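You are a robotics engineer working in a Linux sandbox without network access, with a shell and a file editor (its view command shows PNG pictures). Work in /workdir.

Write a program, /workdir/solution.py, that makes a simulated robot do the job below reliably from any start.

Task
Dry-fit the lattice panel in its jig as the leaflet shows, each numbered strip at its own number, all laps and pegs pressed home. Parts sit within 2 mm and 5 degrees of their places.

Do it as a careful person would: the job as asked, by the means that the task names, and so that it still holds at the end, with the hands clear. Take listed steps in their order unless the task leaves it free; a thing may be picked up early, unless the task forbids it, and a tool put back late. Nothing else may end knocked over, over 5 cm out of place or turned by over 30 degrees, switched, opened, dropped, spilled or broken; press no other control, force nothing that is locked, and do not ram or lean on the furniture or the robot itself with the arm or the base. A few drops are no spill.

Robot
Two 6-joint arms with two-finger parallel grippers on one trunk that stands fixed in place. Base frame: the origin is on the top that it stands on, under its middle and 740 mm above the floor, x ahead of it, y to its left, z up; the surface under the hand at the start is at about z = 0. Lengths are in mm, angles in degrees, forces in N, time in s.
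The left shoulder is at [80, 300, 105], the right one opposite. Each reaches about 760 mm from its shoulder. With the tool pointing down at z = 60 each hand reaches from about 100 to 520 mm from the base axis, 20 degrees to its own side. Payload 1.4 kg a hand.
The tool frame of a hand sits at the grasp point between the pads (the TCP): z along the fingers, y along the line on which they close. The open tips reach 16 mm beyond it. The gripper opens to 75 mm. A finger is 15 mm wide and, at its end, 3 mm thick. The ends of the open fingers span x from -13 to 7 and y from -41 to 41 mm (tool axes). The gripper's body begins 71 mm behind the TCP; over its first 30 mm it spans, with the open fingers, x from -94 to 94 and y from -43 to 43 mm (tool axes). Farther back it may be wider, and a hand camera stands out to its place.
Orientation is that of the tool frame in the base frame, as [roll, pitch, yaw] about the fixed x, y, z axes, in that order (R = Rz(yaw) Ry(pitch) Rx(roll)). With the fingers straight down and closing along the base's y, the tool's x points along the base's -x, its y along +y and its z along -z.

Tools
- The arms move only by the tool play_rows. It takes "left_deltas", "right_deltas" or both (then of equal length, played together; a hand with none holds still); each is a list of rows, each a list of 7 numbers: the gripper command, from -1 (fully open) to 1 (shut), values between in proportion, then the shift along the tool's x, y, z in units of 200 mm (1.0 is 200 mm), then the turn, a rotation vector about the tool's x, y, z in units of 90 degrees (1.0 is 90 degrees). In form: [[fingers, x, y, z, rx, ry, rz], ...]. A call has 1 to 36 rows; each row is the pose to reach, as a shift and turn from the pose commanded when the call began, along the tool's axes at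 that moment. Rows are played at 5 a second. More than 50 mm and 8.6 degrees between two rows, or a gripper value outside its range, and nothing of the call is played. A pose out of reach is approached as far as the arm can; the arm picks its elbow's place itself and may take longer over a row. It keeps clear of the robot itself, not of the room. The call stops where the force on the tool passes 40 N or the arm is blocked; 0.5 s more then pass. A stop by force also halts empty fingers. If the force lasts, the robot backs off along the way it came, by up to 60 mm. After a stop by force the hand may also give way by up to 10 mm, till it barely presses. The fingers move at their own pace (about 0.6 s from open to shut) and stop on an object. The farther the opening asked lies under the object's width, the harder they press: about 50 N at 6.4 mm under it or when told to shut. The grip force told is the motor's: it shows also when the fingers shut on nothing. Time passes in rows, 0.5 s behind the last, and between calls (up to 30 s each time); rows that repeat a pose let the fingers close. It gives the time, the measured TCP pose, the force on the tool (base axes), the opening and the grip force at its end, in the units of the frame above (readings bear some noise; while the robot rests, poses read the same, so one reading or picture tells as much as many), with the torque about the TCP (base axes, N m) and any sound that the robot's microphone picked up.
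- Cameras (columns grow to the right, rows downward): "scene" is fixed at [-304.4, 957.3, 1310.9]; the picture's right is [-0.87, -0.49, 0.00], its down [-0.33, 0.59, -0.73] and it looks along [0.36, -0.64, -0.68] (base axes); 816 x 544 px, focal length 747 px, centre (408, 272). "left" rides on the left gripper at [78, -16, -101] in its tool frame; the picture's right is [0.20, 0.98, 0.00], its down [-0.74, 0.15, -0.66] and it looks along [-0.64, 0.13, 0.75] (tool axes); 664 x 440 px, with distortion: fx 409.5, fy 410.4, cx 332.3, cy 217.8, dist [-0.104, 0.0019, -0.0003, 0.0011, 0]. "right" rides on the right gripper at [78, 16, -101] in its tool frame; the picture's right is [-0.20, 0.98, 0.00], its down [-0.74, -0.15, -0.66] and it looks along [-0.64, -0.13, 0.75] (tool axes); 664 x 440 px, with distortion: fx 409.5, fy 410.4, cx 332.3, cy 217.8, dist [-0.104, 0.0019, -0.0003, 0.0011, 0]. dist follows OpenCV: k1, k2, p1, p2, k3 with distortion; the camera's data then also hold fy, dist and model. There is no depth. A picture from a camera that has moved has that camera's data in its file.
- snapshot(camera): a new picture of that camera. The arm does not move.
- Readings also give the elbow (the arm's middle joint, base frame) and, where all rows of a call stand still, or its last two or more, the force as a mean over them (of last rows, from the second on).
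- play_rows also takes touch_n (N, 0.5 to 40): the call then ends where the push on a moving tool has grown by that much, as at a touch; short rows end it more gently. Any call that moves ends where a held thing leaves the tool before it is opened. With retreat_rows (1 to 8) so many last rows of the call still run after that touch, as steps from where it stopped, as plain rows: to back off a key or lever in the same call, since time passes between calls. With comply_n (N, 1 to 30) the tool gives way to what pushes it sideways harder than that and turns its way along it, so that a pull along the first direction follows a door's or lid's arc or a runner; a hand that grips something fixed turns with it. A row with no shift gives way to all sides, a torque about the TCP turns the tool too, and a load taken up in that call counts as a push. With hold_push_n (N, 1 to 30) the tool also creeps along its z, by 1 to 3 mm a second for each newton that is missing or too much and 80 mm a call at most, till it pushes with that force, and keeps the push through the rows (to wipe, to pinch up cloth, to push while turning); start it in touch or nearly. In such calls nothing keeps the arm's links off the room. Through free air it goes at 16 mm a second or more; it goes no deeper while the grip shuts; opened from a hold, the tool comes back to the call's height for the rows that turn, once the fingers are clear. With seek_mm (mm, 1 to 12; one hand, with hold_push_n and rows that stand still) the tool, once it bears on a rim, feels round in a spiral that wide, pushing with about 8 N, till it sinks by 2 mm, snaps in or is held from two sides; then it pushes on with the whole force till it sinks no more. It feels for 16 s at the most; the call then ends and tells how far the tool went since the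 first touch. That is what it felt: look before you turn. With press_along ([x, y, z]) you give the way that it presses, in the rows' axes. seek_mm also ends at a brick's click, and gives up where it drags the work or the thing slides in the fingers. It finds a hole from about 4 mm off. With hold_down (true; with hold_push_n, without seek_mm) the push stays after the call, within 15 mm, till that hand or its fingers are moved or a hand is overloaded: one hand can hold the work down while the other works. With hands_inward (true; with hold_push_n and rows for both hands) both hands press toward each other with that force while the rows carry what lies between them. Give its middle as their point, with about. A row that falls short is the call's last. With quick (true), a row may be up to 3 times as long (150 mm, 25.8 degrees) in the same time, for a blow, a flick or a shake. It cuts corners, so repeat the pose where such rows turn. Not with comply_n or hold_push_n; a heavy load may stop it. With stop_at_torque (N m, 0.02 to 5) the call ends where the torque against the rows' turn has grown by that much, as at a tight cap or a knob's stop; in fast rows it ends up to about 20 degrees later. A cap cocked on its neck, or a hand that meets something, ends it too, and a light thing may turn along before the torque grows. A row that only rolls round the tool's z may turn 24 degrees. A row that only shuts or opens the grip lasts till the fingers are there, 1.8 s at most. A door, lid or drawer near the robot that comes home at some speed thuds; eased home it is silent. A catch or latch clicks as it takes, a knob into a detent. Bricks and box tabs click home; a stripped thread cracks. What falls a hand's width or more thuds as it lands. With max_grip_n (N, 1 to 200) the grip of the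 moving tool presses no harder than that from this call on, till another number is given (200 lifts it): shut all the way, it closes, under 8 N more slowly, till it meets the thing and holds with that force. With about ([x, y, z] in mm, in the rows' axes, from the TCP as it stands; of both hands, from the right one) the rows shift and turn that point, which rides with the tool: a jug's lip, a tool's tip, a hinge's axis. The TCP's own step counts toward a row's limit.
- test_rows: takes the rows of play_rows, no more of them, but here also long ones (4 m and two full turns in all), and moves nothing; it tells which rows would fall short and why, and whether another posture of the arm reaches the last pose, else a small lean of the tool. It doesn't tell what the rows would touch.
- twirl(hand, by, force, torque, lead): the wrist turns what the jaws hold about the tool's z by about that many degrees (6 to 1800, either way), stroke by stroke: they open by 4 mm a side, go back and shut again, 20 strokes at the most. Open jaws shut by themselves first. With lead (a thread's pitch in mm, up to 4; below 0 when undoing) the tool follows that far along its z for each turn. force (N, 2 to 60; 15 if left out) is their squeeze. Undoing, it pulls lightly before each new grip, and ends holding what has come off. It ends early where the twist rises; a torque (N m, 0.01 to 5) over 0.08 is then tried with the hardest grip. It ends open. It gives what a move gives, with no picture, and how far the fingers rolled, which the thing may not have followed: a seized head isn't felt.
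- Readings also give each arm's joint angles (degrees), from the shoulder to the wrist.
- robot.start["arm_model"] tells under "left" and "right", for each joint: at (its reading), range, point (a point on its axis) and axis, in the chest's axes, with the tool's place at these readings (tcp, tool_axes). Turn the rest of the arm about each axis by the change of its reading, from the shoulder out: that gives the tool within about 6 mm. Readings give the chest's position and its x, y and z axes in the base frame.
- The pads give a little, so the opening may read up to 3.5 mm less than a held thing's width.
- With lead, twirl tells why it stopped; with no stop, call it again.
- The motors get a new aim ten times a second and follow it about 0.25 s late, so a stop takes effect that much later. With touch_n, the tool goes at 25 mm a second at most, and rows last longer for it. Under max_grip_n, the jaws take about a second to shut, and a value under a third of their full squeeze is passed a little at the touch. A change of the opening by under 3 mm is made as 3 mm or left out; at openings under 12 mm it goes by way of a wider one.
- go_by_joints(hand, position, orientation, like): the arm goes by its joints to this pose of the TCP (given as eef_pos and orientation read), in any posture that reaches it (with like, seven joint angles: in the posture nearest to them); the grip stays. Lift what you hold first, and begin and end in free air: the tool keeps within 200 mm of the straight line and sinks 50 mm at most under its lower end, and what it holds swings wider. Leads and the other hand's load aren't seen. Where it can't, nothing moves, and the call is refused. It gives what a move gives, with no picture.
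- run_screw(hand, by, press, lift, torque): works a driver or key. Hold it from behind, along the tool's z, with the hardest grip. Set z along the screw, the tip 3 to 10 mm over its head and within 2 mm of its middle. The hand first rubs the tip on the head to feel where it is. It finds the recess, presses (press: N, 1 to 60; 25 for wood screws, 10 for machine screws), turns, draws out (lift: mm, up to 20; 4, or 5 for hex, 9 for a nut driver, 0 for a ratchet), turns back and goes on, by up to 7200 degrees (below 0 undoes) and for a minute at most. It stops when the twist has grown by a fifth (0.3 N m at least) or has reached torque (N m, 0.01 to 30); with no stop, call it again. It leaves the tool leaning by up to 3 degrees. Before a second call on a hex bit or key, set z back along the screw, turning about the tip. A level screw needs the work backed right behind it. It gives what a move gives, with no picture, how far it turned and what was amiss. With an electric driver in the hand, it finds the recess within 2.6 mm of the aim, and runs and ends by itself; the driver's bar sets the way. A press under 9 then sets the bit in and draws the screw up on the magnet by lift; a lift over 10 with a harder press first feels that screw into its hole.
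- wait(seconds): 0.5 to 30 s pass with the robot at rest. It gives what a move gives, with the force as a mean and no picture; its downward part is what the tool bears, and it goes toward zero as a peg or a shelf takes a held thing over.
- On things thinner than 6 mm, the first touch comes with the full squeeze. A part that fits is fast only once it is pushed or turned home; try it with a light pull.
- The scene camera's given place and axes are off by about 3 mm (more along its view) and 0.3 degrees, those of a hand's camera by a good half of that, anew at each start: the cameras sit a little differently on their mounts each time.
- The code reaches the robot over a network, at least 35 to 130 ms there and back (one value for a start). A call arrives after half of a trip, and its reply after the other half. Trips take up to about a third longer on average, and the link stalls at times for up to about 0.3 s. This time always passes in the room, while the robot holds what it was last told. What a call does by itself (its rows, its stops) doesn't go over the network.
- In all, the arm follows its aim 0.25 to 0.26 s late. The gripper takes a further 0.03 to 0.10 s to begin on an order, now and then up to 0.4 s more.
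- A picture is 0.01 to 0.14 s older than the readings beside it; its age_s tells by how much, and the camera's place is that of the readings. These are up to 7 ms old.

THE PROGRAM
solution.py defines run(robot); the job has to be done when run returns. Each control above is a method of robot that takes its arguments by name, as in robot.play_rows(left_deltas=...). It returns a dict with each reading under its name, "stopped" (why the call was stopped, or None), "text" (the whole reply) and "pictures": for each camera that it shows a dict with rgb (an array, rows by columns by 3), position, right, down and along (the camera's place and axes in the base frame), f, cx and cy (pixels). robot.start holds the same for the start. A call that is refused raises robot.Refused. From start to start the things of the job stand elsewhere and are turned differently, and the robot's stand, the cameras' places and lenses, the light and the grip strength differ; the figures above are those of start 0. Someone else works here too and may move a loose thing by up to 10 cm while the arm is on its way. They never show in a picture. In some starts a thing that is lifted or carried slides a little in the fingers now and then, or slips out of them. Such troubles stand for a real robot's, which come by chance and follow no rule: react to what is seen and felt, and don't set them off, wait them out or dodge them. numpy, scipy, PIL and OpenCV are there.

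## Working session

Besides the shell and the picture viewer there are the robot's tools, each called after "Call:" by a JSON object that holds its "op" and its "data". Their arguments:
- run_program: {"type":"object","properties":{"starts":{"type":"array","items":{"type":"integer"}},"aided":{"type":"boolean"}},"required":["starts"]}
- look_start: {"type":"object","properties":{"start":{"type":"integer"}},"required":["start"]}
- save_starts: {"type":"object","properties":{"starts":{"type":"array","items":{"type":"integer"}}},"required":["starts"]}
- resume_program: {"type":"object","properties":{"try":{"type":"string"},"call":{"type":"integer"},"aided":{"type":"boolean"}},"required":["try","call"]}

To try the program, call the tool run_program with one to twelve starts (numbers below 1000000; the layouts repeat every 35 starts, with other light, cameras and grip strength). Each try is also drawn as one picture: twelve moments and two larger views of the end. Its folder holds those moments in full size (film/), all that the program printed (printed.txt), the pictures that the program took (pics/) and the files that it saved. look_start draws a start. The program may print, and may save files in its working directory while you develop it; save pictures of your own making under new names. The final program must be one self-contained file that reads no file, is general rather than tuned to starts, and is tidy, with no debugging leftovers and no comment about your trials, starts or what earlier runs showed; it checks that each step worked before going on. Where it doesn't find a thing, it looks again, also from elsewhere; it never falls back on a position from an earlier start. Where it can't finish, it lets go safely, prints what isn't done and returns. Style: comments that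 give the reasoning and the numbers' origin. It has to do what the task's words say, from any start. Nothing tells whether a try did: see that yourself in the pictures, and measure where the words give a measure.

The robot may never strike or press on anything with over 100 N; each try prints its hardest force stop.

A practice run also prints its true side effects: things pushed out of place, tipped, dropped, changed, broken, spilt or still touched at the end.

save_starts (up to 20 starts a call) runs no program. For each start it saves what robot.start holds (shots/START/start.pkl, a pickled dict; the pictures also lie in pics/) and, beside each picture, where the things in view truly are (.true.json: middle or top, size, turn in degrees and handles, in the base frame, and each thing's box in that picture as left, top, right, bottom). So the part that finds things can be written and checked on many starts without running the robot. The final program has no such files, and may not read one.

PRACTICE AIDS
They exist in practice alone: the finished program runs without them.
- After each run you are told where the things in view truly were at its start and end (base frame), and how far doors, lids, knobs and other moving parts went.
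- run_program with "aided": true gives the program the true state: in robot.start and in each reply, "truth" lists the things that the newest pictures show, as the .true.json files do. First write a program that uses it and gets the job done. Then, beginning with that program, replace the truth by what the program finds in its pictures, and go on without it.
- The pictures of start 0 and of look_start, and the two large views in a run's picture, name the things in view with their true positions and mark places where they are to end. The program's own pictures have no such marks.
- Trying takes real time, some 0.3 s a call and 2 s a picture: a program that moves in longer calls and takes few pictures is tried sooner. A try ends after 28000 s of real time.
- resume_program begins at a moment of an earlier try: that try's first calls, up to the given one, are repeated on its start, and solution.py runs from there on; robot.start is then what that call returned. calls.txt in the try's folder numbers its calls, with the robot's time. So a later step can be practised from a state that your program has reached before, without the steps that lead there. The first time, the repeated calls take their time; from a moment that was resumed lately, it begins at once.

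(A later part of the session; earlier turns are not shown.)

```bash
cd /workdir && cat src/a_geometry.py src/b_things.py; cat tmp/p3.py; cat dev/pegset.py
```

```text
"""Dry-fits the lattice panel in the leaflet's order: stiles, rails, pegs, cross and long strips.

The joints of the kit have under a millimetre of play, while the arms' readings are off by
centimetres at the fingertips. So a model of the kit is laid on every picture: the jig tells where
the camera truly is, which calibrates the arm, and wood that the model doesn't explain is a loose
part. The last millimetre is left to touch. The joints are soft, so aiming them beside the tool
makes a known force, and each part is rubbed about under a light push until it drops in.

Lengths are in mm, angles in degrees, forces in N. The world frame is the jig's: its origin lies
on the bench under the jig's middle, y runs along the stiles toward number 1, and z is up. Sizes
and colours were measured in the cameras' pictures, friction and stiffness in the arms' readings.
"Costs" only rank choices; 1 is about as awkward as a hand that leans by 20 degrees.
"""
import itertools

import cv2
import numpy as np
from scipy.ndimage import maximum_filter1d
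from scipy.spatial import ConvexHull
from scipy.spatial.transform import Rotation

# ------------------------------------------------------------------------------------------------
# Poses (4 x 4 matrices; all helpers also take stacks of them)
# ------------------------------------------------------------------------------------------------

X, Y, Z = range(3)
norm = np.linalg.norm


def unit(vectors):
    return vectors / norm(vectors, axis=-1, keepdims=True)


def pose(place=(0, 0, 0), axes=np.eye(3)):
    place = np.asarray(place, float)
    T = np.zeros(np.broadcast_shapes(place.shape[:-1], np.shape(axes)[:-2]) + (4, 4))
    T[..., :3, :3], T[..., :3, 3], T[..., 3, 3] = axes, place, 1
    return T


def shift(x=0, y=0, z=0):
    return pose(np.stack(np.broadcast_arrays(x, y, z), -1))


def up(T, height):
    return shift(z=height) @ T


def turn(axis, degrees):
    """A rotation about X, Y or Z."""
    c, s = np.cos(np.radians(degrees)), np.sin(np.radians(degrees))
    i, j = (axis + 1) % 3, (axis + 2) % 3
    T = np.zeros(np.shape(c) + (4, 4))
    T[..., i, i], T[..., i, j], T[..., j, i], T[..., j, j] = c, -s, s, c
    T[..., axis, axis] = T[..., 3, 3] = 1
    return T


def inv(T):
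    axes = np.swapaxes(T[..., :3, :3], -1, -2)
    return pose(-(axes @ T[..., :3, 3:])[..., 0], axes)


def apply(T, points):
    """Maps points (N x 3) by a pose, or by each pose of a stack."""
    moved = np.asarray(points, float) @ np.swapaxes(T[..., :3, :3], -1, -2)
    return moved + (T[:3, 3] if T.ndim == 2 else T[..., None, :3, 3])


def twist(x):
    """The pose of a shift x[:3] and a rotation vector x[3:]."""
    x = np.asarray(x, float)
    axes = Rotation.from_rotvec(np.radians(x[..., 3:]).reshape(-1, 3)).as_matrix()
    return pose(x[..., :3], axes.reshape(x.shape[:-1] + (3, 3)))


def untwist(T):
    vector = Rotation.from_matrix(T[..., :3, :3].reshape(-1, 3, 3)).as_rotvec(degrees=True)
    return np.concatenate([T[..., :3, 3], vector.reshape(T.shape[:-2] + (3,))], -1)


def variances(*deviations):
    return np.diag(np.square(deviations, dtype=float))


# ------------------------------------------------------------------------------------------------
# The kit and the room. All sizes were measured in pictures from the robot's cameras.
# ------------------------------------------------------------------------------------------------

BENCH, PINE, PLY, WOOD, DOWEL, INK, STEEL, HOLE, BLACK, PAPER = range(10)
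COLOURS = np.array([(100, 104, 102), (178, 152, 88), (182, 165, 128), (135, 90, 68),
                    (160, 120, 82), (100, 84, 40), (125, 125, 112), (45, 30, 24), (50, 50, 48),
                    (170, 170, 160)], float)

PITCH = 36        # of the lattice
TALLY = 3.7       # from one tally bar to the next, on the jig and on the strips
FLOOR = 12        # the jig's floor
FENCE = 18        # top of its fences
POCKET = (83.5, 173.5)               # half the room between the fences, along x and y
BENCH_AREA = (-395, 425, -600, 600)  # x from and to, y from and to


class Shape:
    """Convex pieces to draw, points on their edges to measure, and blocks to keep clear of."""

    def __init__(self):
        self.pieces, self.blocks = [], []
        self.corners = np.zeros((0, 3))
        self.edges = np.zeros((0, 7))  # point, direction, material if it outlines a flat mark

    def hull(self, corners, material):
        corners = np.asarray(corners, float)
        planes = np.unique(ConvexHull(corners).equations.round(6), axis=0)
        self.pieces.append((corners, planes, material))
        self.corners = np.vstack([self.corners, corners])

    def line(self, a, b, step=3.1, mark=-1):
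        a, b = np.array(a, float), np.array(b, float)
        count = max(1, round(norm(b - a) / step))
        rows = [np.r_[a + (b - a) * (k + .5) / count, (b - a) / norm(b - a), mark]
                for k in range(count)]
        self.edges = np.vstack([self.edges, rows])

    def loft(self, rings, material, step=3.1):
        """A convex piece through polygons of equally many corners."""
        self.hull(np.vstack(rings), material)
        for ring in rings:
            for a, b in zip(ring, np.roll(ring, 1, 0)):
                self.line(a, b, step)
        for lower, upper in zip(rings, rings[1:]):
            for a, b in zip(lower, upper):
                self.line(a, b, step)

    def box(self, xs, ys, zs, material, step=3.1):
        outline = [(xs[0], ys[0]), (xs[1], ys[0]), (xs[1], ys[1]), (xs[0], ys[1])]
        self.loft([[(x, y, z) for x, y in outline] for z in zs], material, step)

    def disc(self, x, y, z, radius, material, facing=1):
        rim = circle(radius, z)[::facing] + (x, y, 0)
        for a, b in zip(rim, np.roll(rim, 1, 0)):
            self.line(b, a, mark=material)

    def edges_at(self, T):
        return np.c_[apply(T, self.edges[:, :3]), self.edges[:, 3:6] @ T[:3, :3].T,
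                     self.edges[:, 6]]

    def moved(self, T):
        shape = Shape()
        for corners, _, material in self.pieces:
            shape.hull(apply(T, corners), material)
        shape.edges = self.edges_at(T)
        return shape


def circle(radius, z):
    angles = np.radians(np.arange(0, 360, 30))
    return np.c_[radius * 1.02 * np.cos(angles), radius * 1.02 * np.sin(angles), np.full(12, z)]


def lands(half, cuts, width):
    """The stretches of -half..half that are left between cuts of that width."""
    ends = [-half] + [cut + side * width / 2 for cut in cuts for side in (-1, 1)] + [half]
    return list(zip(ends[::2], ends[1::2]))


def block(xs, ys, zs):
    """An obstacle: pose of its middle, half sizes, and a radius that it is blown up by."""
    return pose(np.mean([xs, ys, zs], 1)), np.ptp([xs, ys, zs], axis=1) / 2, 0


def capsule(a, b, radius):
    a, b = np.array(a, float), np.array(b, float)
    axes = np.linalg.svd((b - a)[None])[2].T
    return pose((a + b) / 2, axes), np.array([norm(b - a) / 2, 0, 0]), radius


def blocks_of(things):
    """The obstacles that some things make; a thing is a pair of a shape and its pose."""
    return [(T @ frame, half, radius)
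            for shape, T in things for frame, half, radius in shape.blocks]


def floor_at(z):
    return block((-2000, 2000), (-2000, 2000), (-200, z))


NUMBER_Y = {n: (4 - n) * PITCH for n in range(1, 8)}
CROSS_SLOTS = [shift(25 + 41 * k, 290, 7) @ turn(Z, 90) for k in range(-3, 4)]
LONG_SLOTS = [shift(170 + 19 * k, 0, 7) @ turn(Z, 90) for k in (-1, 1)]
PEG_SLOTS = [shift(25 + 45 * k, 405, 5) for k in (-1.5, -.5, .5, 1.5)]
CORNERS = [shift(x, y, FLOOR) for y in (-157, 157) for x in (67, -67)]


def jig_shape():
    """A plywood base with four fences, their screws, and the tallies that number the places."""
    shape = Shape()
    base = (-111.5, 111.5), (-189.5, 189.5), (0, FLOOR)
    shape.box(*base, PLY, 6)
    shape.blocks.append(block(*base))
    for side in (-1, 1):
        for axis, outer, half in ((X, 109.5, 187.5), (Y, 187.5, POCKET[X])):
            inner = POCKET[axis]  # with a lead-in chamfer, 1.6 wide and 2.1 high
            profile = np.array([(inner, FLOOR), (outer, FLOOR), (outer, FENCE),
                                (inner + 1.6, FENCE), (inner, FENCE - 2.1)]) * (side, 1)
            shape.loft([np.insert(profile, 1 - axis, end, 1) for end in (-half, half)], PINE, 5)
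            spans = [(side * inner, side * outer), (-half, half)][::1 - 2 * axis]
            shape.blocks.append(block(*spans, (FLOOR, FENCE)))
        for y in (-165.2, 165.2):
            shape.disc(side * 97.5, y, FENCE, 3.6, STEEL)
        for number, place in NUMBER_Y.items():
            for y in place + TALLY * (np.arange(number) - (number - 1) / 2):
                shape.line((side * 87, y, FENCE), (side * 92, y, FENCE), 2.5, INK)
    return shape


def rack_shape(slots, half_x, half_y, half_slot):
    """A board of 12 mm with slots along y, 7.5 wide and 5 deep."""
    shape = Shape()
    x, y = np.mean(slots, 0)[:2, 3]
    xs = (x - half_x, x + half_x)
    shape.box(xs, (y - half_y, y + half_y), (0, 7), PINE, 6)
    shape.blocks.append(block(xs, (y - half_y, y + half_y), (0, 12)))
    for a, b in lands(half_x, [slot[0, 3] - x for slot in slots], 7.5):
        shape.box((x + a, x + b), (y - half_slot, y + half_slot), (7, 12), PINE, 6)
    for side in (-1, 1):
        shape.box(xs, (y + side * half_slot, y + side * half_y), (7, 12), PINE, 6)
    return shape


def peg_block_shape():
    shape = Shape()
    spans = (-65, 115), (389, 421), (0, 16)
    shape.box(*spans, PINE, 4)
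    shape.blocks.append(block(*spans))
    return shape


def leaflet_shape():
    """The leaflet leans back behind the long strips. It only hides things and is in the way."""
    shape = Shape()
    shape.hull([(x, y, z) for x, z in ((212, 0), (390, 260), (425, 260), (425, 0))
                for y in (-220, 220)], PAPER)
    face = shift(215) @ turn(Y, 36) @ shift(60, 0, 150)
    shape.blocks.append((face, np.array([60, 218, 155]), 0))
    return shape


def room_shape():
    """What else an arm could reach."""
    shape = Shape()
    far = (-2000, 2000)
    shape.blocks = [block((428, 900), far, far),                # the wall behind the leaflet
                    block(far, (-1200, -608), far),             # the wall beside the loose parts
                    block((-220, 430), (625, 1500), (0, 50)),   # the kit on the next table
                    block((200, 430), (690, 1500), (0, 260))]   # and its leaflet
    return shape


def frame_shape(half, shoulder, notches, lap):
    """A stile or rail: 32 x 16, notches 7 deep on its +y side, a half lap at each end."""
    shape = Shape()
    shape.box((-shoulder, shoulder), (-16, 9), (0, 16), WOOD)
    for xs in lands(shoulder, notches, 7.2):
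        shape.box(xs, (9, 16), (0, 16), WOOD)
    for side in (-1, 1):
        shape.box((side * shoulder, side * half), (-16, 16), lap, WOOD)
        for z, facing in zip(lap, (-1, 1)):
            shape.disc(side * (half - 16), 0, z, 4.1, HOLE, facing)
    return shape


def strip_shape(half, notches, back, teeth):
    """A strip of 6 x 18 on edge: unbroken over the heights of back, notched over those of teeth."""
    shape = Shape()
    shape.box((-half, half), (-3, 3), back, WOOD)
    for xs in lands(half, notches, 6.8):
        shape.box(xs, (-3, 3), teeth, WOOD)
    return shape


def peg_shape():
    shape = Shape()
    shape.loft([circle(2.8, 0), circle(4, 1.5), circle(4, 33.5), circle(2.8, 35)], DOWEL)
    return shape


class Kind:
    """A kind of part. Its frame lies under its middle, with x along its length.

    holds: where along x the fingers find unbroken sides; depth: how far down they may reach
    before a rack or fence is in the way; alike: the turns that leave the part as it was; firm: the
    push that brings it home.
    """

    def __init__(self, name, count, shape, holds, depth, alike, firm=12):
        self.name, self.count, self.shape = name, count, shape
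        self.holds, self.depth, self.alike, self.firm = holds, depth, alike, firm
        self.length, self.width, self.height = np.ptp(shape.corners, axis=0)
        self.weight = 5.5e-6 * self.length * self.width * self.height  # hardwood, less the notches
        shape.blocks.append(block(*zip(shape.corners.min(0), shape.corners.max(0))))
        self.upright, self.origin = self, pose()
        self.flips = (0, 180) if len(alike) == 1 else (0,)  # the ways round that differ

    def apart(self, A, B):
        """How far the part's corners move, at the most, between two poses."""
        moves = apply(A @ self.alike, self.shape.corners) - apply(B, self.shape.corners)
        return norm(moves, axis=2).max(1).min()

    def toppled(self, tumble, hold, depth, alike=(0,)):
        """The same part as it may lie after a fall; origin is where its upright frame is then."""
        corners = apply(tumble, self.shape.corners)
        low, high = corners.min(0), corners.max(0)
        origin = shift(*-(low + high)[:2] / 2, -low[2]) @ tumble
        kind = Kind(self.name, self.count, self.shape.moved(origin), (-hold, hold), depth,
                    turn(Z, alike))
        kind.upright, kind.origin = self, origin
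        return kind


SEVEN, TWO = sorted(NUMBER_Y.values()), (-PITCH / 2, PITCH / 2)
STILE = Kind('stile', 2, frame_shape(173, 140.6, SEVEN, (0, 8)),
             (-90, -54, -18, 18, 54, 90), 8, turn(Z, [0]))
RAIL = Kind('rail', 2, frame_shape(83, 50.4, TWO, (8, 16)), (-36, 0, 36), 8, turn(Z, [0]))
PEG = Kind('peg', 4, peg_shape(), (0,), 14, turn(Z, np.arange(0, 360, 10)), firm=27)
CROSS = Kind('cross strip', 7, strip_shape(57.5, TWO, (0, 8.7), (8.7, 18)),
             (-34, -5, 0, 5, 34), 10.5, turn(Z, [0, 180]))
LONG = Kind('long strip', 2, strip_shape(147.5, SEVEN, (9.3, 18), (0, 9.3)),
            (-90, -54, -18, 18, 54, 90), 10.5, turn(Z, [0, 180]))
KINDS = (STILE, RAIL, PEG, CROSS, LONG)
# Toppled parts are taken off their middles, which leaves room for the other hand.
LYING_PEG = PEG.toppled(turn(Y, 90), 11, 7, (0, 180))
STANCES = [*KINDS, LYING_PEG,
           *(kind.toppled(turn(X, roll), hold, 10)
             for kind, hold in ((STILE, 54), (RAIL, 36)) for roll in (90, 180, 270)),
           *(kind.toppled(turn(X, roll), hold, depth, alike)
             for kind, hold in ((CROSS, 34), (LONG, 54))
             for roll, depth, alike in ((90, 5, (0,)), (180, 10.5, (0, 180))))]
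SLOTS = {CROSS: CROSS_SLOTS, LONG: LONG_SLOTS, PEG: PEG_SLOTS}

FIXTURE = [(shape, pose()) for shape in (
    jig_shape(), rack_shape(CROSS_SLOTS, 140, 66, 59.5), rack_shape(LONG_SLOTS, 30, 162, 149.5),
    peg_block_shape())]
LEAFLET, ROOM = (leaflet_shape(), pose()), (room_shape(), pose())


import sys; sel=sys.argv[1:]; sys.argv=sys.argv[:1]
exec(open('/workdir/dev/pegset.py').read())
R=[]
for s,ck,L,pegs in pegset():
    if sel and str(s) not in sel: continue
    if s==1: pegs.append((np.array([108,363,4.]),dict(tilt=90)))
    res={i:[] for i in range(-1,len(pegs))}; G=[]
    for l in L:
        v=view_of(l); things=FIXTURE+[LEAFLET]+[(STANCES[k].shape,T) for k,T,f in l['parts'] if T is not None]
        sv=Survey(v,things); P=sv.strays(True)
        if P: G=G[-2:]+[sv]
        for patch in P:
            t0=time.time()
            rays=RANDOM.choice(sv.rays[patch],10000)
            kind,T,sc=find_peg(G,v.on_plane(rays,RANDOM.uniform(3,sv.points[patch][:,2].max()+20,(10000,1))))
            m=middle(kind,T)[:3,3]; d=[norm(m-p) for p,t in pegs]; i=int(np.argmin(d))
            tilt=0 if kind is PEG else 90-abs(np.degrees(np.arcsin(T[2,0]))); tt=pegs[i][1]['tilt']; tt=min(tt,180-tt)
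            si=unit(np.array([g.view.camera[:3,3] for g in G])-m); other=sc[si@si[-1]<.94].max(initial=0)
            fit=min(sc[-1],other)
            if fit>.3: res[i if d[i]<30 else -1].append('%.2f/%.0f/%.0f'%(fit,d[i],abs(tilt-tt))+('' if d[i]<30 else str(m.round())))
            R.append((fit,1,d[i],abs(tilt-tt),time.time()-t0))
    for i in res: print(s,pegs[i][0] if i>=0 else 'false',' '.join(res[i]))
R=np.array(R); print('time',R[:,4].mean())
for th in (.4,.5,.6,.7,.8):
    m=(R[:,0]>th)&(R[:,1]>0); print(th,m.sum(),np.percentile(R[m,2],[50,80,90,97]),np.percentile(R[m,3],[50,80,90,97]))
# dropped pegs of run 043: true poses and the looks after the drops
exec(open('/workdir/dev/lib.py').read())
def trace(*a): pass
def pegset(run='043'):
    out=[]
    for d in sorted(glob.glob('/workdir/runs/%s_*'%run),key=lambda d:int(d.split('start')[1])):
        s=int(d.split('start')[1]); c=np.r_[JIG[s%35][:2],0.]
        L=pickle.load(open(d+'/looks.pkl','rb'))
        fs=[f for f in sorted(glob.glob(d+'/pics/*.png'),key=lambda f:int(os.path.basename(f).split('_')[0])) if 'scene' not in f and not os.path.basename(f).startswith('000')]
        for l,f in zip(L,fs[len(fs)-len(L):]): l['file']=f
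        ck=max(int(f.split('ck_')[1][:-4]) for f in glob.glob(d+'/ck_*.pkl'))
        L=[l for l in L if l['n']>ck]; pegs=[]
        for l in L:
            for t in l['truth']:
                if t['name']=='corner peg':
                    p=np.array(t['centre'])-c
                    if all(norm(p-q[0])>4 for q in pegs): pegs.append((p,t))
        out.append((s,ck,L,pegs))
    return out
if __name__=='__main__' and len(sys.argv)>1 and sys.argv[1]=='show':
    ims=[]
    for s,ck,L,pegs in pegset():
        V=[view_of(l) for l in L]
        for p,t in pegs:
            print(s,ck,p,t['yaw'],t['tilt'],t['foot_top_z'])
            best=None
            for v in V:
                xy,dep=v.project(p+np.array([[0,0,0],[15,15,0],[-15,15,0],[15,-15,0],[-15,-15,0]]))
                e=v.camera[:3,3]-p; q=e[2]/norm(e)**2
                if v.inside(xy,5).all() and (cast(v.camera,v.hand,xy)[0]>dep).all() and (best is None or q>best[0]): best=q,v
            im=np.zeros((170,170,3),'u1')
            if best:
                v=best[1]; u,w=np.meshgrid((np.arange(170)-85)/2,(np.arange(170)-85)/2)
                im=v.sample(v.rgb,v.project(p+np.dstack([-w,-u,0*u]))[0]); im=(im[...,::-1]*220/np.percentile(im,99)).clip(0,255).astype('u1').copy()
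            cv2.putText(im,'%d: %d,%d,%d'%(s,*p),(2,12),0,.42,(255,255,255)); ims.append(im)
    mont(ims,8)
```

```bash
cd /workdir && cat src/d_arm.py
```

```text
# ------------------------------------------------------------------------------------------------
# An arm's build: the joint axes of robot.start['arm_model'], the gripper as pictures show it
# ------------------------------------------------------------------------------------------------

SIDES = {'left': 1, 'right': -1}
UPPER_ARM, FOREARM, WRIST = 264, (-60, 245), 74
DOWN = turn(Y, 180)                     # tool axes with the fingers pointing down
TOOL = shift(-44, 0, -166.3) @ DOWN     # the TCP lies 44 mm beside the roll axis
TIP = 16                                # from the TCP to the fingertips
# Where the hand cameras are told to sit, in the tool's axes.
MOUNTS = {'left': twist([78.4, -15.8, -101.5, -34.354, -27.971, 74.70]),
          'right': twist([78.4, 15.9, -101.5, -29.514, -36.2475, 96.824])}
# The joints' ranges; the elbow is straight at 14 degrees, and is kept well bent.
LOWEST, HIGHEST = np.array([-148, -88, 26, -88, -88, -118]), np.array([148, 118, 175, 88, 88, 118])


def links(q):
    """The frames behind the six joints, seen from the arm's root; the last one is the tool's."""
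    q = np.moveaxis(q, -1, 0)
    return list(itertools.accumulate(
        [turn(Z, q[0]), shift(20) @ turn(Y, q[1]), shift(z=UPPER_ARM) @ turn(Y, q[2]),
         shift(FOREARM[0], 0, FOREARM[1]) @ turn(Y, q[3] - 180), shift(z=-WRIST) @ turn(X, q[4]),
         turn(Z, q[5]) @ TOOL], np.matmul))


def joints(tool):
    """The joint angles for a tool pose seen from the root, elbow up; NaN where out of reach."""
    flange = tool @ inv(TOOL)
    x, y, z = np.moveaxis(flange[..., :3, 3], -1, 0)
    swing = np.arctan2(y, x)
    M = turn(Z, -np.degrees(swing)) @ flange
    pitch = np.arctan2(M[..., 0, 2], M[..., 2, 2])
    out, high = np.hypot(x, y) - 20 + WRIST * np.sin(pitch), z + WRIST * np.cos(pitch)
    forearm = np.hypot(*FOREARM)
    cosine = (out ** 2 + high ** 2 - UPPER_ARM ** 2 - forearm ** 2) / (2 * UPPER_ARM * forearm)
    bend = np.arccos(np.where(np.abs(cosine) <= 1, cosine, np.nan))
    shoulder = np.arctan2(out, high) - np.arctan2(forearm * np.sin(bend),
                                                  UPPER_ARM + forearm * cosine)
    elbow = bend + np.arctan2(-FOREARM[0], FOREARM[1])
    return np.degrees(np.stack([swing, shoulder, elbow, pitch + np.pi - shoulder - elbow,
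                                np.arcsin(-M[..., 1, 2].clip(-1, 1)),
                                np.arctan2(M[..., 1, 0], M[..., 1, 1])], -1))


def leeway(q):
    """Degrees to the nearest joint limit."""
    return np.nan_to_num(np.minimum(q - LOWEST, HIGHEST - q).min(-1), nan=-99)


def torques(frames, point, force):
    """What a force at a point does to each joint (N m), all seen from the arm's root."""
    axes = np.stack([T[..., :3, axis] for T, axis in zip(frames, (Z, Y, Y, Y, X))]
                    + [-frames[5][..., :3, Z]], -2)
    pivots = np.stack([T[..., :3, 3] for T in frames[:5] + frames[4:5]], -2)
    return (np.cross(point[..., None, :] - pivots, force) * axes).sum(-1) / 1000


def own_weight(q):
    """The joint torques of the arm's own weight. Rough masses do, as only their trend is used."""
    frames = links(q)
    _, shoulder, elbow, wrist, yaw, tool = (T[..., :3, 3] for T in frames)
    masses = ((1, (shoulder + elbow) / 2, 1.4), (2, (elbow + wrist) / 2, 1), (3, yaw, .4),
              (5, .36 * tool + .64 * yaw, .9))
    return sum(torques(frames, point, (0, 0, -9.81 * kg)) * (np.arange(6) <= last)
               for last, point, kg in masses)


# A finger by its cross-sections: tool z, x of its back edge, thickness. Its front is at x = 5.5.
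FINGER = np.array([(16, -6, 2.7), (-10, -22, 8.5), (-35, -48, 19), (-62, -94, 30)])


def gripper_shape(opening):
    """What the gripper hides in its own camera's picture, with 2 mm to spare."""
    shape = Shape()
    for side in (-1, 1):
        rings = [[(x, side * (opening / 2 + y), z + 2) for x in (back - 2, 7.5)
                  for y in (-2, thickness + 2)] for z, back, thickness in FINGER]
        for lower, upper in zip(rings, rings[1:]):
            shape.hull(lower + upper, BLACK)
        shape.hull([(x, side * y, z) for x in (-94, 7.5) for z in (-52, -80)
                    for y in (opening / 2 - 2, opening / 2 + 29)], BLACK)
    shape.hull([(x, y - opening / 2, z) for x in (-3, 7) for y in (-28, 38) for z in (-61, -75)],
               BLACK)
    shape.hull([(x, y, z) for x in (0, 5) for y in (-70, 70) for z in (-68, -90)], BLACK)
    return shape


def finger_balls(opening):
    """Balls (x, y, z, radius) that fill the fingers, in the tool's axes."""
    balls = []
    for z in (14.6, 11, 6.5, 1, -6, -14, -24, -37, -54):
        back, thickness = (np.interp(-z, -FINGER[:, 0], FINGER[:, k]) for k in (1, 2))
        radius = thickness / 2
        balls += [(x, sign * (opening / 2 + radius), z, radius) for sign in (-1, 1)
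                  for x in np.linspace(back + radius, 5.5 - radius, 4)]
    return np.array(balls)


def hand_balls(side, opening):
    """The same for the whole hand with its camera; the bulky bits get some room."""
    balls = [(x, y, -77, 19) for x in (-80, -44, -8) for y in (-32, 0, 32)]
    balls += [(-44, 0, z, 38) for z in (-110, -145)]
    balls += [(x, -SIDES[side] * 16, -115, radius) for x, radius in ((20, 16), (50, 23), (87, 25))]
    return np.vstack([finger_balls(opening), balls])


def own_room(q, balls, radii=(36, 40, 35)):
    """The gap from balls that ride on the tool to the arm's own foot, shoulder and upper arm."""
    frames, gaps = links(q), []
    for link, zs, radius in zip((0, 1, 1), ((-105, 0), (0, 0), (0, UPPER_ARM)), radii):
        local = apply(inv(frames[link]) @ frames[5], balls[:, :3])
        local[..., 2] -= local[..., 2].clip(*zs)
        gaps.append((norm(local, axis=-1) - balls[:, 3]).min(-1) - radius)
    return np.min(gaps, 0)


# Balls that fill the arm, for each link of links() in its own axes, with 5 mm to spare.
LINK_BALLS = {1: [(0, 0, z, 45) for z in (70, 135, 200)] + [(0, 0, 264, 62)],
              2: [(-55, 0, 35, 55), (-60, 0, 105, 43), (-60, 0, 175, 40), (-60, 0, 245, 45)],
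              3: [(0, 0, -WRIST, 42), (85, 0, -WRIST, 46)]}
# What else the robot keeps its hands off, in the base frame, as test_rows shows it: the mast, and a
# box around each arm's foot and plate.
KEEP_OUT = [capsule((0, 0, 0), (0, 0, 24), 48), capsule((0, 0, 24), (0, 0, 86), 30),
            *(block((34, 86), (y - 101, y + 101), (0, 52)) for y in (-300, 300))]
# Folded up and back, the arm is clear of the bench, of the walls and of the other arm's work.
PARKED = np.array([20, -45, 100, 84, 0, 0])


class Calibration:
    """Where the tool truly is for given readings, learnt from pictures of the jig.

    The unknowns, six of each, with what is usual for these arms: the pose of the root, the
    joints' zero errors, their bending under load (degrees per N m), their play (degrees to either
    side), and the pose of the camera on its mount.
    """

    USUAL = np.array([0] * 12 + [0, .04, 0, .75, .8, 0] + [.13, .04, .03, .05, .06, .03] + [0] * 6)
    SPREAD = np.array([8, 8, 5, .7, .7, .7, 1.5, 1, 1, 2.5, 3, 3, 0, .04, .06, .3, .3, 0,
                       .06, .03, .03, .03, .03, .03, 1.2, 1.2, 1.2, .17, .17, .17])
    SCATTER = np.array([.3, .3, .3, .06, .06, .06])  # what this model leaves unexplained

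    def __init__(self, root, mount):
        self.nominal_root, self.nominal_mount = root, mount
        self.z = np.zeros(len(self.USUAL))  # the unknowns, in units of their spread
        self.covariance = np.eye(len(self.z))
        self.sightings = []

    def unknowns(self, z=None):
        return np.split(self.USUAL + self.SPREAD * (self.z if z is None else z), 5, -1)

    @property
    def root(self):
        return self.nominal_root @ twist(self.unknowns()[0])

    @property
    def mount(self):
        return self.nominal_mount @ twist(self.unknowns()[4])

    def true_joints(self, q, heading=0, z=None):
        _, zero, bending, play, _ = self.unknowns(z)
        return q + zero + bending * own_weight(q) - play * heading

    def readings(self, true, heading=0):
        q = 2 * true - self.true_joints(true, heading)
        return q + true - self.true_joints(q, heading)

    def tool(self, q, heading=0):
        return self.root @ links(self.true_joints(q, heading))[-1]

    def camera(self, q, heading, z):
        root, *_, mount = self.unknowns(z)
        return (self.nominal_root @ twist(root) @ links(self.true_joints(q, heading, z))[-1]
                @ self.nominal_mount @ twist(mount))

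    def slopes(self, q, heading):
        """The camera's poses for stacked readings, and their twists for each unknown."""
        step = 1e-3
        trials = self.z + np.vstack([0 * self.z, step * np.eye(len(self.z))])
        cameras = self.camera(q[:, None], heading[:, None], trials)
        twists = untwist(inv(cameras[:, :1]) @ cameras[:, 1:])
        return cameras[:, 0], twists.swapaxes(1, 2) / step

    def expect(self, q, heading):
        """The camera's pose, and the covariance of a twist about it."""
        (camera,), (J,) = self.slopes(q[None], heading[None])
        return camera, J @ self.covariance @ J.T + variances(*2 * self.SCATTER)

    def learn(self, q, heading, camera, information):
        """Adds a measured camera pose. Those taken near the newest one count most."""
        self.sightings.append((q, heading, camera, np.linalg.inv(information + 1e-6 * np.eye(6))))
        qs, headings, cameras, covariances = (np.array(a) for a in zip(*self.sightings))
        distance = np.tanh(norm(qs - q, axis=1) / 30)
        firmness = np.linalg.inv(covariances + variances(*self.SCATTER)
                                 * (1 + 8 * distance[:, None, None]))
        for count in range(4):
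            expected, J = self.slopes(qs, headings)
            misses = untwist(inv(expected) @ cameras)
            # A sighting that stays four deviations off counts half: it may be a false fit.
            surprise = np.einsum('ni,nij,nj->n', misses, firmness, misses) * (count > 0)
            weighted = J.swapaxes(1, 2) @ firmness / (1 + surprise / 16)[:, None, None]
            self.covariance = np.linalg.inv((weighted @ J).sum(0) + np.eye(len(self.z)))
            self.z = self.z + self.covariance @ ((weighted @ misses[..., None]).sum(0)[:, 0]
                                                 - self.z)


class Trouble(Exception):
    """A step didn't go as planned; the caller looks again and makes a new plan."""


class Arm:
    """Moves one arm along paths of joint readings. Poses given to it are true world poses."""

    FRICTION = np.array([.18, .55, .35, .22, .22, .25])  # degrees by which the joints trail
    STIFFNESS = np.radians([80, 80, 80, 10, 10, 10])  # N m per degree of that trailing

    def __init__(self, robot, side):
        self.robot, self.side = robot, side
        self.root = shift(60, 300 * SIDES[side], 105)  # in the base frame
        self.calibration = self.load = None
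        self.heading = np.zeros(6)  # which way each joint last moved, -1 to 1
        self.opening = 75
        self.read(robot.start)
        self.plan = self.aim = self.q  # where the joints should be, and what they are told
        self.adrift = True             # the pose that the robot counts rows from isn't known

    def read(self, reply):
        axes = Rotation.from_euler('xyz', reply[self.side + '_orientation'], degrees=True)
        self.q = joints(inv(self.root) @ pose(reply[self.side + '_eef_pos'], axes.as_matrix()))
        self.gap, self.posture = reply[self.side + '_opening'], reply[self.side + '_joint angles']
        self.force = np.array(reply[self.side + '_contact_force'])  # dev

    @property
    def tool(self):
        return self.calibration.tool(self.q, self.heading)

    @property
    def planned(self):
        return self.calibration.tool(self.plan, self.heading)

    def solve(self, tools, heading=0):
        true = joints(inv(self.calibration.root) @ tools)
        return self.calibration.readings(true, heading)

    def allowance(self, q, opening):
        """How much nearer to itself the robot lets the hand come, give or take 6 mm."""
        balls = np.vstack([hand_balls(self.side, opening)[-14:],
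                           finger_balls(opening) + (0, 0, 0, 8)])  # it is wary of the fingers
        middles = apply(self.root @ links(q)[-1], balls[:, :3])
        gaps = Space(None, KEEP_OUT).distance(middles.reshape(-1, 3)).reshape(middles.shape[:-1])
        return np.minimum(own_room(q, balls), (gaps - balls[:, 3]).min(-1))

    def rows(self, aims):
        """The arguments of play_rows for some joint aims."""
        steps = untwist(inv(links(self.aim)[-1]) @ links(aims)[-1])
        grip = np.full(len(aims), 1 - self.opening / 37.5)
        return {self.side + '_deltas': np.c_[grip, steps[:, :3] / 200, steps[:, 3:] / 90].tolist()}

    def permits(self, aims):
        """Whether the robot would follow some aims. It is asked only where that is in doubt."""
        return (self.allowance(aims, self.gap).min() > 20 and leeway(aims).min() > 1
                or 'fall short' not in self.robot.test_rows(**self.rows(aims))['text'])

    def anchor(self):
        """Rows count from the commanded pose; go_by_joints is the way to set that outright."""
        tool = self.root @ links(self.plan)[-1]
        angles = Rotation.from_matrix(tool[:3, :3]).as_euler('xyz', degrees=True)
        try:
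            self.read(self.robot.go_by_joints(hand=self.side, position=tool[:3, 3].tolist(),
                                              orientation=angles.tolist(), like=self.posture))
        except self.robot.Refused:
            return
        self.aim, self.adrift = self.plan, False

    def play(self, aims):
        """Sends joint aims as rows, five a second, with more in between where steps are long."""
        tools = links(np.array([self.aim, *aims]))[-1]
        steps = untwist(inv(tools[:-1]) @ tools[1:])
        counts = np.maximum(norm(steps[:, :3], axis=1) / 46, norm(steps[:, 3:], axis=1) / 8) + 1
        aims = np.vstack([np.linspace(a, b, int(count) + 1)[1:]
                          for a, b, count in zip([self.aim, *aims], aims, counts)])
        for start in range(0, len(aims), 36):
            batch, before = aims[start:start + 36], self.q
            try:
                reply = self.robot.play_rows(**self.rows(batch))
            except self.robot.Refused as refusal:
                self.plan = self.aim
                raise Trouble(f'the {self.side} arm refused a move: {refusal}')
            self.read(reply)
            # A joint turns back only once its aim has crossed the band of friction.
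            follower = before
            for aim in batch:
                moved = follower.clip(aim - self.FRICTION, aim + self.FRICTION) - follower
                follower, self.heading = follower + moved, (self.heading + moved / .15).clip(-1, 1)
            self.aim = batch[-1]
            if reply['stopped'] or 'out of reach' in reply['text']:
                self.plan = self.aim = self.q
                self.adrift = True
                raise Trouble(reply['stopped'] or f'the {self.side} arm fell short of its aim')
            if self.load and not self.holds(self.load[0].kind):
                self.plan = self.aim
                raise Trouble(f'the {self.load[0].kind.name} has slipped out of the fingers')

    def follow(self, path):
        """Plays a path with each aim a little ahead of its joint, to make up for the friction."""
        lead = (self.aim - self.plan - self.bearing(self.plan)).clip(-self.FRICTION, self.FRICTION)
        aims = []
        for step in np.diff([self.plan, *path], axis=0):
            lead = (lead + step / .08 * self.FRICTION).clip(-self.FRICTION, self.FRICTION)
            aims.append(lead)
        self.plan = path[-1]
        self.play(path + np.array(aims) + self.bearing(path))

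    def bearing(self, q):
        """How far the aims have to lie beyond the joints to carry the load."""
        if not self.load:
            return 0
        part, seat = self.load
        frames = links(q)
        return torques(frames, (frames[-1] @ seat)[..., :3, 3], (0, 0, part.kind.weight)) \
            / self.STIFFNESS

    def sweep(self, waypoints):
        """Goes through waypoints by the joints, easing in and out so that no corner is cut."""
        path = []
        for a, b in zip([self.plan, *waypoints], waypoints):
            tools = links(np.linspace(a, b, 11))[-1]
            steps = untwist(inv(tools[:-1]) @ tools[1:])
            # Rows may be 50 mm and 8.6 degrees apart; the easing is 1.5 times as fast mid-way.
            rows = 15 * max(norm(steps[:, :3], axis=1).max() / 42,
                            norm(steps[:, 3:], axis=1).max() / 7.2)
            t = np.linspace(0, 1, int(rows) + 3)[1:, None]
            path += list(a + (b - a) * t * t * (3 - 2 * t))
        self.follow(np.array(path + path[-1:]))

    def line(self, target, step=8):
        """The readings along a straight line of the tool, so many mm apart at the most."""
        start = self.planned
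        way = untwist(inv(start) @ target)
        count = int(max(norm(way[:3]) / step, norm(way[3:]) / step * 3)) + 1
        path = self.solve(start @ twist(way * np.arange(1, count + 1)[:, None] / count),
                          self.heading)
        if leeway(path).min() < 0:
            raise Trouble(f'the {self.side} arm does not reach that far')
        return path

    def move(self, target, step=8):
        path = self.line(target, step)
        self.follow(np.vstack([path, path[-1]]))

    def descend(self, tool, heights):
        """Comes down over a pose in stages, each making up for half of what the last one missed.

        That leaves about 0.6 mm of error. Returns the pose to aim at in place of tool.
        """
        trim = np.zeros(6)
        for height in heights:
            self.move(up(tool, height) @ twist(trim), step=3)
            trim = (trim - untwist(inv(up(tool, height)) @ self.tool) / 2).clip(-3, 3)
        return tool @ twist(trim)

    def exert(self, T, loads, target=None):
        """Pushes at T, by rows of forces and a torque about its z.

        The tool meanwhile stays as planned, or goes on to a target nearby.
        """
        frames = links(self.calibration.true_joints(self.plan))
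        T = inv(self.calibration.root) @ T
        units = [torques(frames, T[:3, 3], T[:3, axis]) for axis in (X, Y, Z)]
        units.append(torques(frames, T[:3, 3] + 1000 * T[:3, X], T[:3, Y]) - units[Y])
        end = self.plan if target is None else self.line(target)[-1]
        path, self.plan = np.linspace(self.plan, end, len(loads)), end
        # The aims lie centimetres beside the tool. Where they would come too close to the robot,
        # first the sideways push is cut back, and then the rest.
        shares = (np.linspace(2, 0, 13)[:, None, None] - (1, 1, 0, 0)).clip(0, 1)
        trials = path + self.bearing(end) + shares * loads @ np.array(units) / self.STIFFNESS
        room = np.minimum(self.allowance(trials, self.gap), 4 * leeway(trials))
        for margin in (-6, -2, 2, 6, 12, np.inf):
            allowed = room > margin
            allowed[-1] = True
            aims = trials[allowed.argmax(0), np.arange(len(loads))]
            if self.permits(aims):
                break
        self.play(aims)

    def relax(self):
        """Takes all push off the joints."""
        self.plan = self.q
        if self.adrift:
            self.anchor()
        self.play([self.q] * 2)

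    def grip(self, opening):
        """Moves the fingers. Aims that lead would let the arm creep on as they shake it."""
        self.opening, self.plan = opening, self.q
        self.play([self.q] * 3)

    def holds(self, kind):
        return -3.6 < self.gap - kind.width < 2  # the pads give by up to 3.5 mm

    def offset(self, T):
        """Where the held part is, as a twist from T."""
        return untwist(inv(T) @ self.tool @ self.load[1])
```

```bash
cd /workdir && cat dev/xlib.py dev/x1.py dev/drop.py dev/x11.py dev/dbg.py dev/mock.py; cat dev/lib.py
```

```text
NOTES=[]
def note(tag,o):
    if tag=='' and NOTES: flush()
    NOTES.append(tag+'%.1f,%.1f,%.1f'%tuple(o[:3]))
def flush():
    if NOTES: print('    sink',len(NOTES),' '.join(NOTES)); NOTES.clear()
def checkpoint(w):
    flush(); save(w); print('ck',w.robot.n,'t',round(w.robot.clock))
def guarded(w,f):
    try: f()
    except Exception: traceback.print_exc()
    flush(); dump()
    print('END calls',w.robot.n,'pics',w.robot.pics,'cpu',round(time.process_time()))
def resumed(robot,run,n):
    w=load(robot,run,n); w.__class__=Builder; w.__dict__.setdefault('setbacks',0)
    w.begin=lambda: None
    return w
def run(robot, job=None):
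    w=fresh(robot,Builder)
    import sys
    real=sys.stdout; buf=io.StringIO(); sys.stdout=buf
    def whole():
        try: (job or Builder.build)(w)
        except Trouble as t: print('Giving up:',t)
        finally: w.finish()
    try: guarded(w,whole)
    finally: sys.stdout=real
    open('log.txt','w').write(buf.getvalue())
    L=buf.getvalue().split('\n')
    print('\n'.join(l[:130] for l in L if l.startswith(('Setback','Trying','END','Trace','  File','Not done','Giving')) or 'Error' in l or 'DROPPED' in l or 'tamped' in l)[-1200:])

# ---- dev only: lets go of a carried part at a random row, to practise the recovery ----
DROP={'p':{},'rs':np.random.default_rng(int(time.time()*1000)%10**9),'left':99}
_sweep=Arm.sweep; _rows=Arm.rows
def sweep(self,way):
    self.dropping=bool(self.load) and DROP['left']>0 and DROP['rs'].random()<DROP['p'].get(self.load[0].kind.name,0)
    try: _sweep(self,way)
    finally: self.dropping=False
def rows(self,aims):
    r=_rows(self,aims)
    if getattr(self,'dropping',False):
        self.dropping=False; DROP['left']-=1
        R=r[self.side+'_deltas']; k=int(DROP['rs'].integers(0,max(len(R)-2,1))); self.opening=self.load[0].kind.width+8
        stop=min(k+4,len(R)-1); aims[stop:]=aims[stop]
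        for i in range(k,len(R)): R[i]=[1-self.opening/37.5]+R[min(i,stop)][1:]
        trace('LET GO',self.load[0].kind.name,k,len(R))
    return r
Arm.sweep=sweep; Arm.rows=rows
TRUTHS=[]
_look2=Workshop.look
def look2(self,arm):
    v=_look2(self,arm)
    TRUTHS.append((self.robot.n,self.robot.truth))
    return v
Workshop.look=look2

_run=run
def run(robot):
    def job(w):
        w.begin(); w.search(w.parts)
        for step in STEPS[:2]: w.do(step)
        DROP['p']={'peg':1}
        for part in [p for p in w.parts if p.kind is PEG and p.pose is not None]:
            try:
                _,arm,grasp,target=w.plan(part,CORNERS[DROP['rs'].choice([0,2,2,3,3])])
                w.pick(part,arm,grasp); w.bring(arm,target)
            except Trouble as t: pass
            w.free_hands()
        DROP['p']={}
        checkpoint(w)
        for pts in ([(x,y,15) for x in (-60,25,110) for y in (340,400,450)],[(x,y,15) for x in (-80,0,100) for y in (220,280,340)],[(x,y,20) for x in (-90,0,90) for y in (100,160,210)],[(x,y,5) for x in (-220,-160,-100) for y in (50,180,300)]):
            for k in range(3):
                try: w.look_at(np.array(pts),variety=.8)
                except Trouble: pass
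    _run(robot,job)
    pickle.dump(TRUTHS,open('truths.pkl','wb'))


# ---- dev only ----
import pickle, time, traceback, io, glob, os
np.set_printoptions(precision=2, suppress=True, linewidth=200)
class Spy:
    def __init__(s, robot): s.r=robot; s.start=robot.start; s.Refused=robot.Refused; s.n=0; s.pics=0; s.truth=None; s.clock=0; s.rows=[]
    def __getattr__(s, name):
        def call(**kw):
            s.n+=1; rep=getattr(s.r,name)(**kw); s.last=rep; s.clock=rep.get('clock',s.clock)
            CALLS.append((s.n,name,kw,{k:v for k,v in rep.items() if k not in ('pictures','text','truth')}))
            if name=='snapshot': s.pics+=1; s.truth=rep.get('truth')
            odd=[l for l in rep['text'].split('\n') if l.strip() and not l.startswith(('left_','right_','chest','clock','left j','right j'))]
            if name!='snapshot' and (rep.get('stopped') or any(w in rep['text'] for w in ('out of reach','sound','heard','click','thud')) or 'seek_mm' in kw): print('  !',s.n,odd)
            return rep
        return call
SPY=[None]; CALLS=[]; PLAYS=[]
_play=Arm.play
def play(self,aims):
    try: _play(self,aims)
    finally: PLAYS.append(dict(n=SPY[0].n,side=self.side,aims=np.array(aims),q=self.q,plan=self.plan,force=self.force,joints=np.array(SPY[0].last[self.side+'_joint angles']),pos=np.array(SPY[0].last[self.side+'_eef_pos']),load=bool(self.load)))
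Arm.play=play
def trace(*a):
    flush()
    if TRACE: print('   ',SPY[0].n,*[round(float(x),2) if isinstance(x,(float,np.floating)) else x for x in a])
TRACE=True
LOOKS=[]
_Fit=Fit
class Fit(_Fit):
    last=None
    def __init__(s,*a): super().__init__(*a); Fit.last=s
_look=Workshop.look
def look(self,arm):
    v=_look(self,arm); f=Fit.last
    if VERBOSE or (f.count>50 and not v.anchored): print('    %d look'%self.robot.n,arm.side,f.x,round(f.share,2),f.count)
    LOOKS.append(dict(n=self.robot.n,side=arm.side,camera=v.camera,q=arm.q,aim=arm.aim,heading=arm.heading,gap=arm.gap,anchored=v.anchored,info=f.information,mount=arm.calibration.mount,load=arm.load and (arm.load[0].kind.name,arm.load[1]),grey=v.grey,
        parts=[(STANCES.index(p.kind),p.pose,p.fitted) for p in self.parts],truth=self.robot.truth,base=self.base))
    return v
Workshop.look=look
VERBOSE=False
def listing(w):
    for p in w.parts: print('  ',p.kind.name,None if p.pose is None else untwist(p.pose),p.number or '','fitted' if p.fitted else '')
def dump(): pickle.dump(LOOKS,open('looks.pkl','wb')); pickle.dump((CALLS,PLAYS),open('calls.pkl','wb'))
# checkpoints
def _cls(): return {c.__name__:c for c in globals().values() if isinstance(c,type) and c.__module__==Part.__module__}
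def save(w):
    names=_cls()
    class P(pickle.Pickler):
        def persistent_id(s,o):
            if isinstance(o,Kind): return ('kind',STANCES.index(o))
            if isinstance(o,Shape) and any(o is k.shape for k in KINDS): return ('shape',[k.shape for k in KINDS].index(o))
            if isinstance(o,np.ndarray) and any(o is T for _,T in STOCK): return ('slot',[o is T for _,T in STOCK].index(True))
            if isinstance(o,Spy): return ('robot',)
            if isinstance(o,type) and o.__name__ in names: return ('class',o.__name__)
    keep={}
    for k,v in w.views.items():
        keep[k]=dict(v.__dict__)
        for a in ('rgb','ycc','hue'): v.__dict__.pop(a,None)
        v.hand=[]
    b=w.__dict__.pop('begin',None)
    with open('ck_%d.pkl'%w.robot.n,'wb') as f: P(f).dump(w)
    for k,v in w.views.items(): v.__dict__.update(keep[k])
def load(robot,run,n):
    names=_cls(); spy=Spy(robot); spy.n=n; SPY[0]=spy
    class U(pickle.Unpickler):
        def persistent_load(s,p): return (STANCES[p[1]] if isinstance(p[1],int) else {k.name:k for k in KINDS}[p[1]]) if p[0]=='kind' else KINDS[p[1]].shape if p[0]=='shape' else STOCK[p[1]][1] if p[0]=='slot' else spy if p[0]=='robot' else names[p[1]]
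    return U(open(sorted(glob.glob('/workdir/runs/%s*/ck_%d.pkl'%(run,n)))[0],'rb')).load()
def fresh(robot,cls):
    SPY[0]=Spy(robot); return cls(SPY[0])
exec(open('/workdir/dev/lib.py').read())
def trace(*a): pass
NAMES={'frame stile':STILE,'frame rail':RAIL,'corner peg':PEG,'numbered cross strip':CROSS,'long notched strip':LONG}
class Fake:
    Refused=KeyError
    def __init__(s,n): s.start=pickle.load(open('/workdir/shots/%d/start.pkl'%n,'rb'))
def mock(n,seed=None):
    w=Builder(Fake(n)); w.base=inv(shift(*JIG[n]))
    w.views={name: View(p) for name,p in w.robot.start['pictures'].items()}
    rs=np.random.default_rng(seed)
    for a in w.arms:
        a.calibration=Calibration(w.base@a.root,MOUNTS[a.side]); a.calibration.sightings=[(np.zeros(6),)]*3
        if seed is not None: a.calibration.z=rs.normal(size=30)*.8
        a.q=a.plan=a.aim=w.parking(a); a.adrift=False
        def play(aims,a=a): a.q=a.aim=a.plan; a.gap=a.load[0].kind.width if a.load else a.opening
        a.play=play
    seen=[]
    for f in glob.glob('/workdir/shots/%d/pics/*.true.json'%n):
        for t in json.load(open(f))['things']:
            k=(t['name'],tuple(t['centre']),t['yaw'])
            if t['name'] in NAMES and k not in seen: seen.append(k)
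    for name,c,yaw in seen:
        kind=NAMES[name]; T=w.base@shift(c[0],c[1],round(c[2]-kind.height/2))@turn(Z,yaw)
        for slot in SLOTS.get(kind,[]):
            if norm(slot[:3,3]-T[:3,3])<5: T=slot
        w.missing(kind)[0].pose=T
    for kind,slots in SLOTS.items():
        for slot in slots:
            if w.missing(kind) and not w.taken(slot): w.missing(kind)[0].pose=slot
    for k,p in zip(rs.permutation(7),[p for p in w.parts if p.kind is CROSS]): p.tallies[k]=1
    for step in STEPS[:2]:
        for p,T in zip(w.missing(step.kind),step.places.values()): p.pose=T; p.fitted=True
    def drag(part):
        way=w.plan_shove(part)
        if way:
            arm,held,pull=way; w.travel(arm,arm.solve(up(part.pose@held,HOVER)),0); part.pose=part.pose@pose(pull); print('shove',untwist(held),pull)
        return bool(way)
    w.shove=drag
    w.search=lambda x: True; w.read_numbers=lambda: None
    return w
def play_out(w,log):
    for _ in range(60):
        step=next((s for s in STEPS if w.open_places(s)),None)
        if step is None: return True
        try:
            parts=w.candidates(step); move=w.next_move(step,parts)
            if not move:
                if not any(np.isinf(w.grasp_costs(p,p.pose).min()) and w.shove(p) for p in parts): raise Trouble('no '+step.kind.name)
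                log.append('DRAG'); continue
            part,goal,arm,grasp,target=move
            kind=part.kind
            c0,(tool,),(op,)=w.ways_to_hold(arm,part,part.pose,GRASPS[kind][0][[grasp]])
            held=inv(part.pose)@tool
            w.travel(arm,arm.solve(up(tool,HOVER)),op)
            arm.load=part,inv(held); part.pose=None; arm.gap=kind.width
            (c1,),(tool,),_=w.ways_to_hold(arm,part,up(target,2.5),held[None])
            w.travel(arm,arm.solve(up(tool,HOVER-2.5)))
            part.pose=up(tool,-2.5)@inv(held); arm.load=None; part.fitted=target is goal; arm.opening=kind.width+9
            c=c0[0]+c1+GRASPS[kind][1][grasp]
            if target is not goal: log.append('%s:stop'%kind.name[:4])
            if c>9: log.append('%s:%.0f'%(kind.name[:4],c))
            w.setbacks=0
        except Trouble as t:
            log.append('!!'+str(t)); w.setbacks+=1
            for a in w.arms:
                if a.load: a.load[0].pose=a.planned@a.load[1]; a.load[0].pose[2,3]-=HOVER; a.load=None
            if w.setbacks>1:
                for p in w.parts:
                    if p.kind is step.kind and not p.fitted:
                        log.append('at %s'%untwist(inv(w.base)@p.pose)[[0,1,5]].round())
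                for p,T in zip([p for p in w.parts if p.kind is step.kind and not p.fitted],w.open_places(step).values()): p.pose=T; p.fitted=True
                w.setbacks=0
if __name__=='__main__':
    for n in map(int,sys.argv[1:]):
        t=time.time(); log=[]; w=mock(n); play_out(w,log); print(n,JIG[n],'%.0fs'%(time.time()-t),' '.join(log),flush=True)
import glob, pickle, json, sys, time, os
for _f in sorted(glob.glob('/workdir/src/[a-z]_*.py')): exec(compile(open(_f).read(),_f,'exec'))
np.set_printoptions(precision=2, suppress=True, linewidth=200)
JIG=pickle.load(open('/workdir/tmp/jig.pkl','rb'))
def draw(view,fits,scale=2,rot=True):
    im=cv2.resize(view.rgb[...,::-1].astype('u1'),None,fx=scale,fy=scale,interpolation=cv2.INTER_CUBIC)
    for f in fits:
        if not f.count: continue
        for p,w in zip(view.pixel(f.edges.xy),f.weights):
            cv2.circle(im,tuple(np.rint(((p+.5)*scale-.5)*16).astype(int)),18,(0,255,0) if w>.4 else (0,200,255) if w>.1 else (255,0,255),-1,cv2.LINE_AA,4)
    return cv2.rotate(im,cv2.ROTATE_180) if rot else im
def mont(ims,cols,out='/workdir/tmp/a.png'):
    h=max(i.shape[0] for i in ims); w=max(i.shape[1] for i in ims)
    ims=[cv2.copyMakeBorder(i,0,h-i.shape[0],0,w-i.shape[1],0) for i in ims]
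    while len(ims)%cols: ims.append(np.zeros_like(ims[0]))
    cv2.imwrite(out,np.vstack([np.hstack(ims[i:i+cols]) for i in range(0,len(ims),cols)]))
def load_run(d):
    """looks with their views"""
    d=sorted(glob.glob('/workdir/runs/%s*'%d))[0]
    L=pickle.load(open(d+'/looks.pkl','rb'))
    fs=[f for f in sorted(glob.glob(d+'/pics/*.png'),key=lambda f:int(os.path.basename(f).split('_')[0])) if 'scene' not in f and not os.path.basename(f).startswith('000')]
    fs=fs[len(fs)-len(L):] if len(fs)>len(L) else fs
    for l,f in zip(L,fs): l['file']=f
    return L
KIND={k.name:k for k in KINDS}
def view_of(l):
    p=json.load(open(l['file'][:-3]+'json')); p['rgb']=cv2.imread(l['file'])[...,::-1].copy()
    v=View(p); v.camera=l['camera']; v.grey=l['grey']
    hand=[(gripper_shape(l['gap']),pose())]
    if l['load']: hand.append((KIND[l['load'][0]].shape,l['load'][1]))
    v.hand=[(s,v.camera@inv(l['mount'])@T) for s,T in hand]
    return v
```

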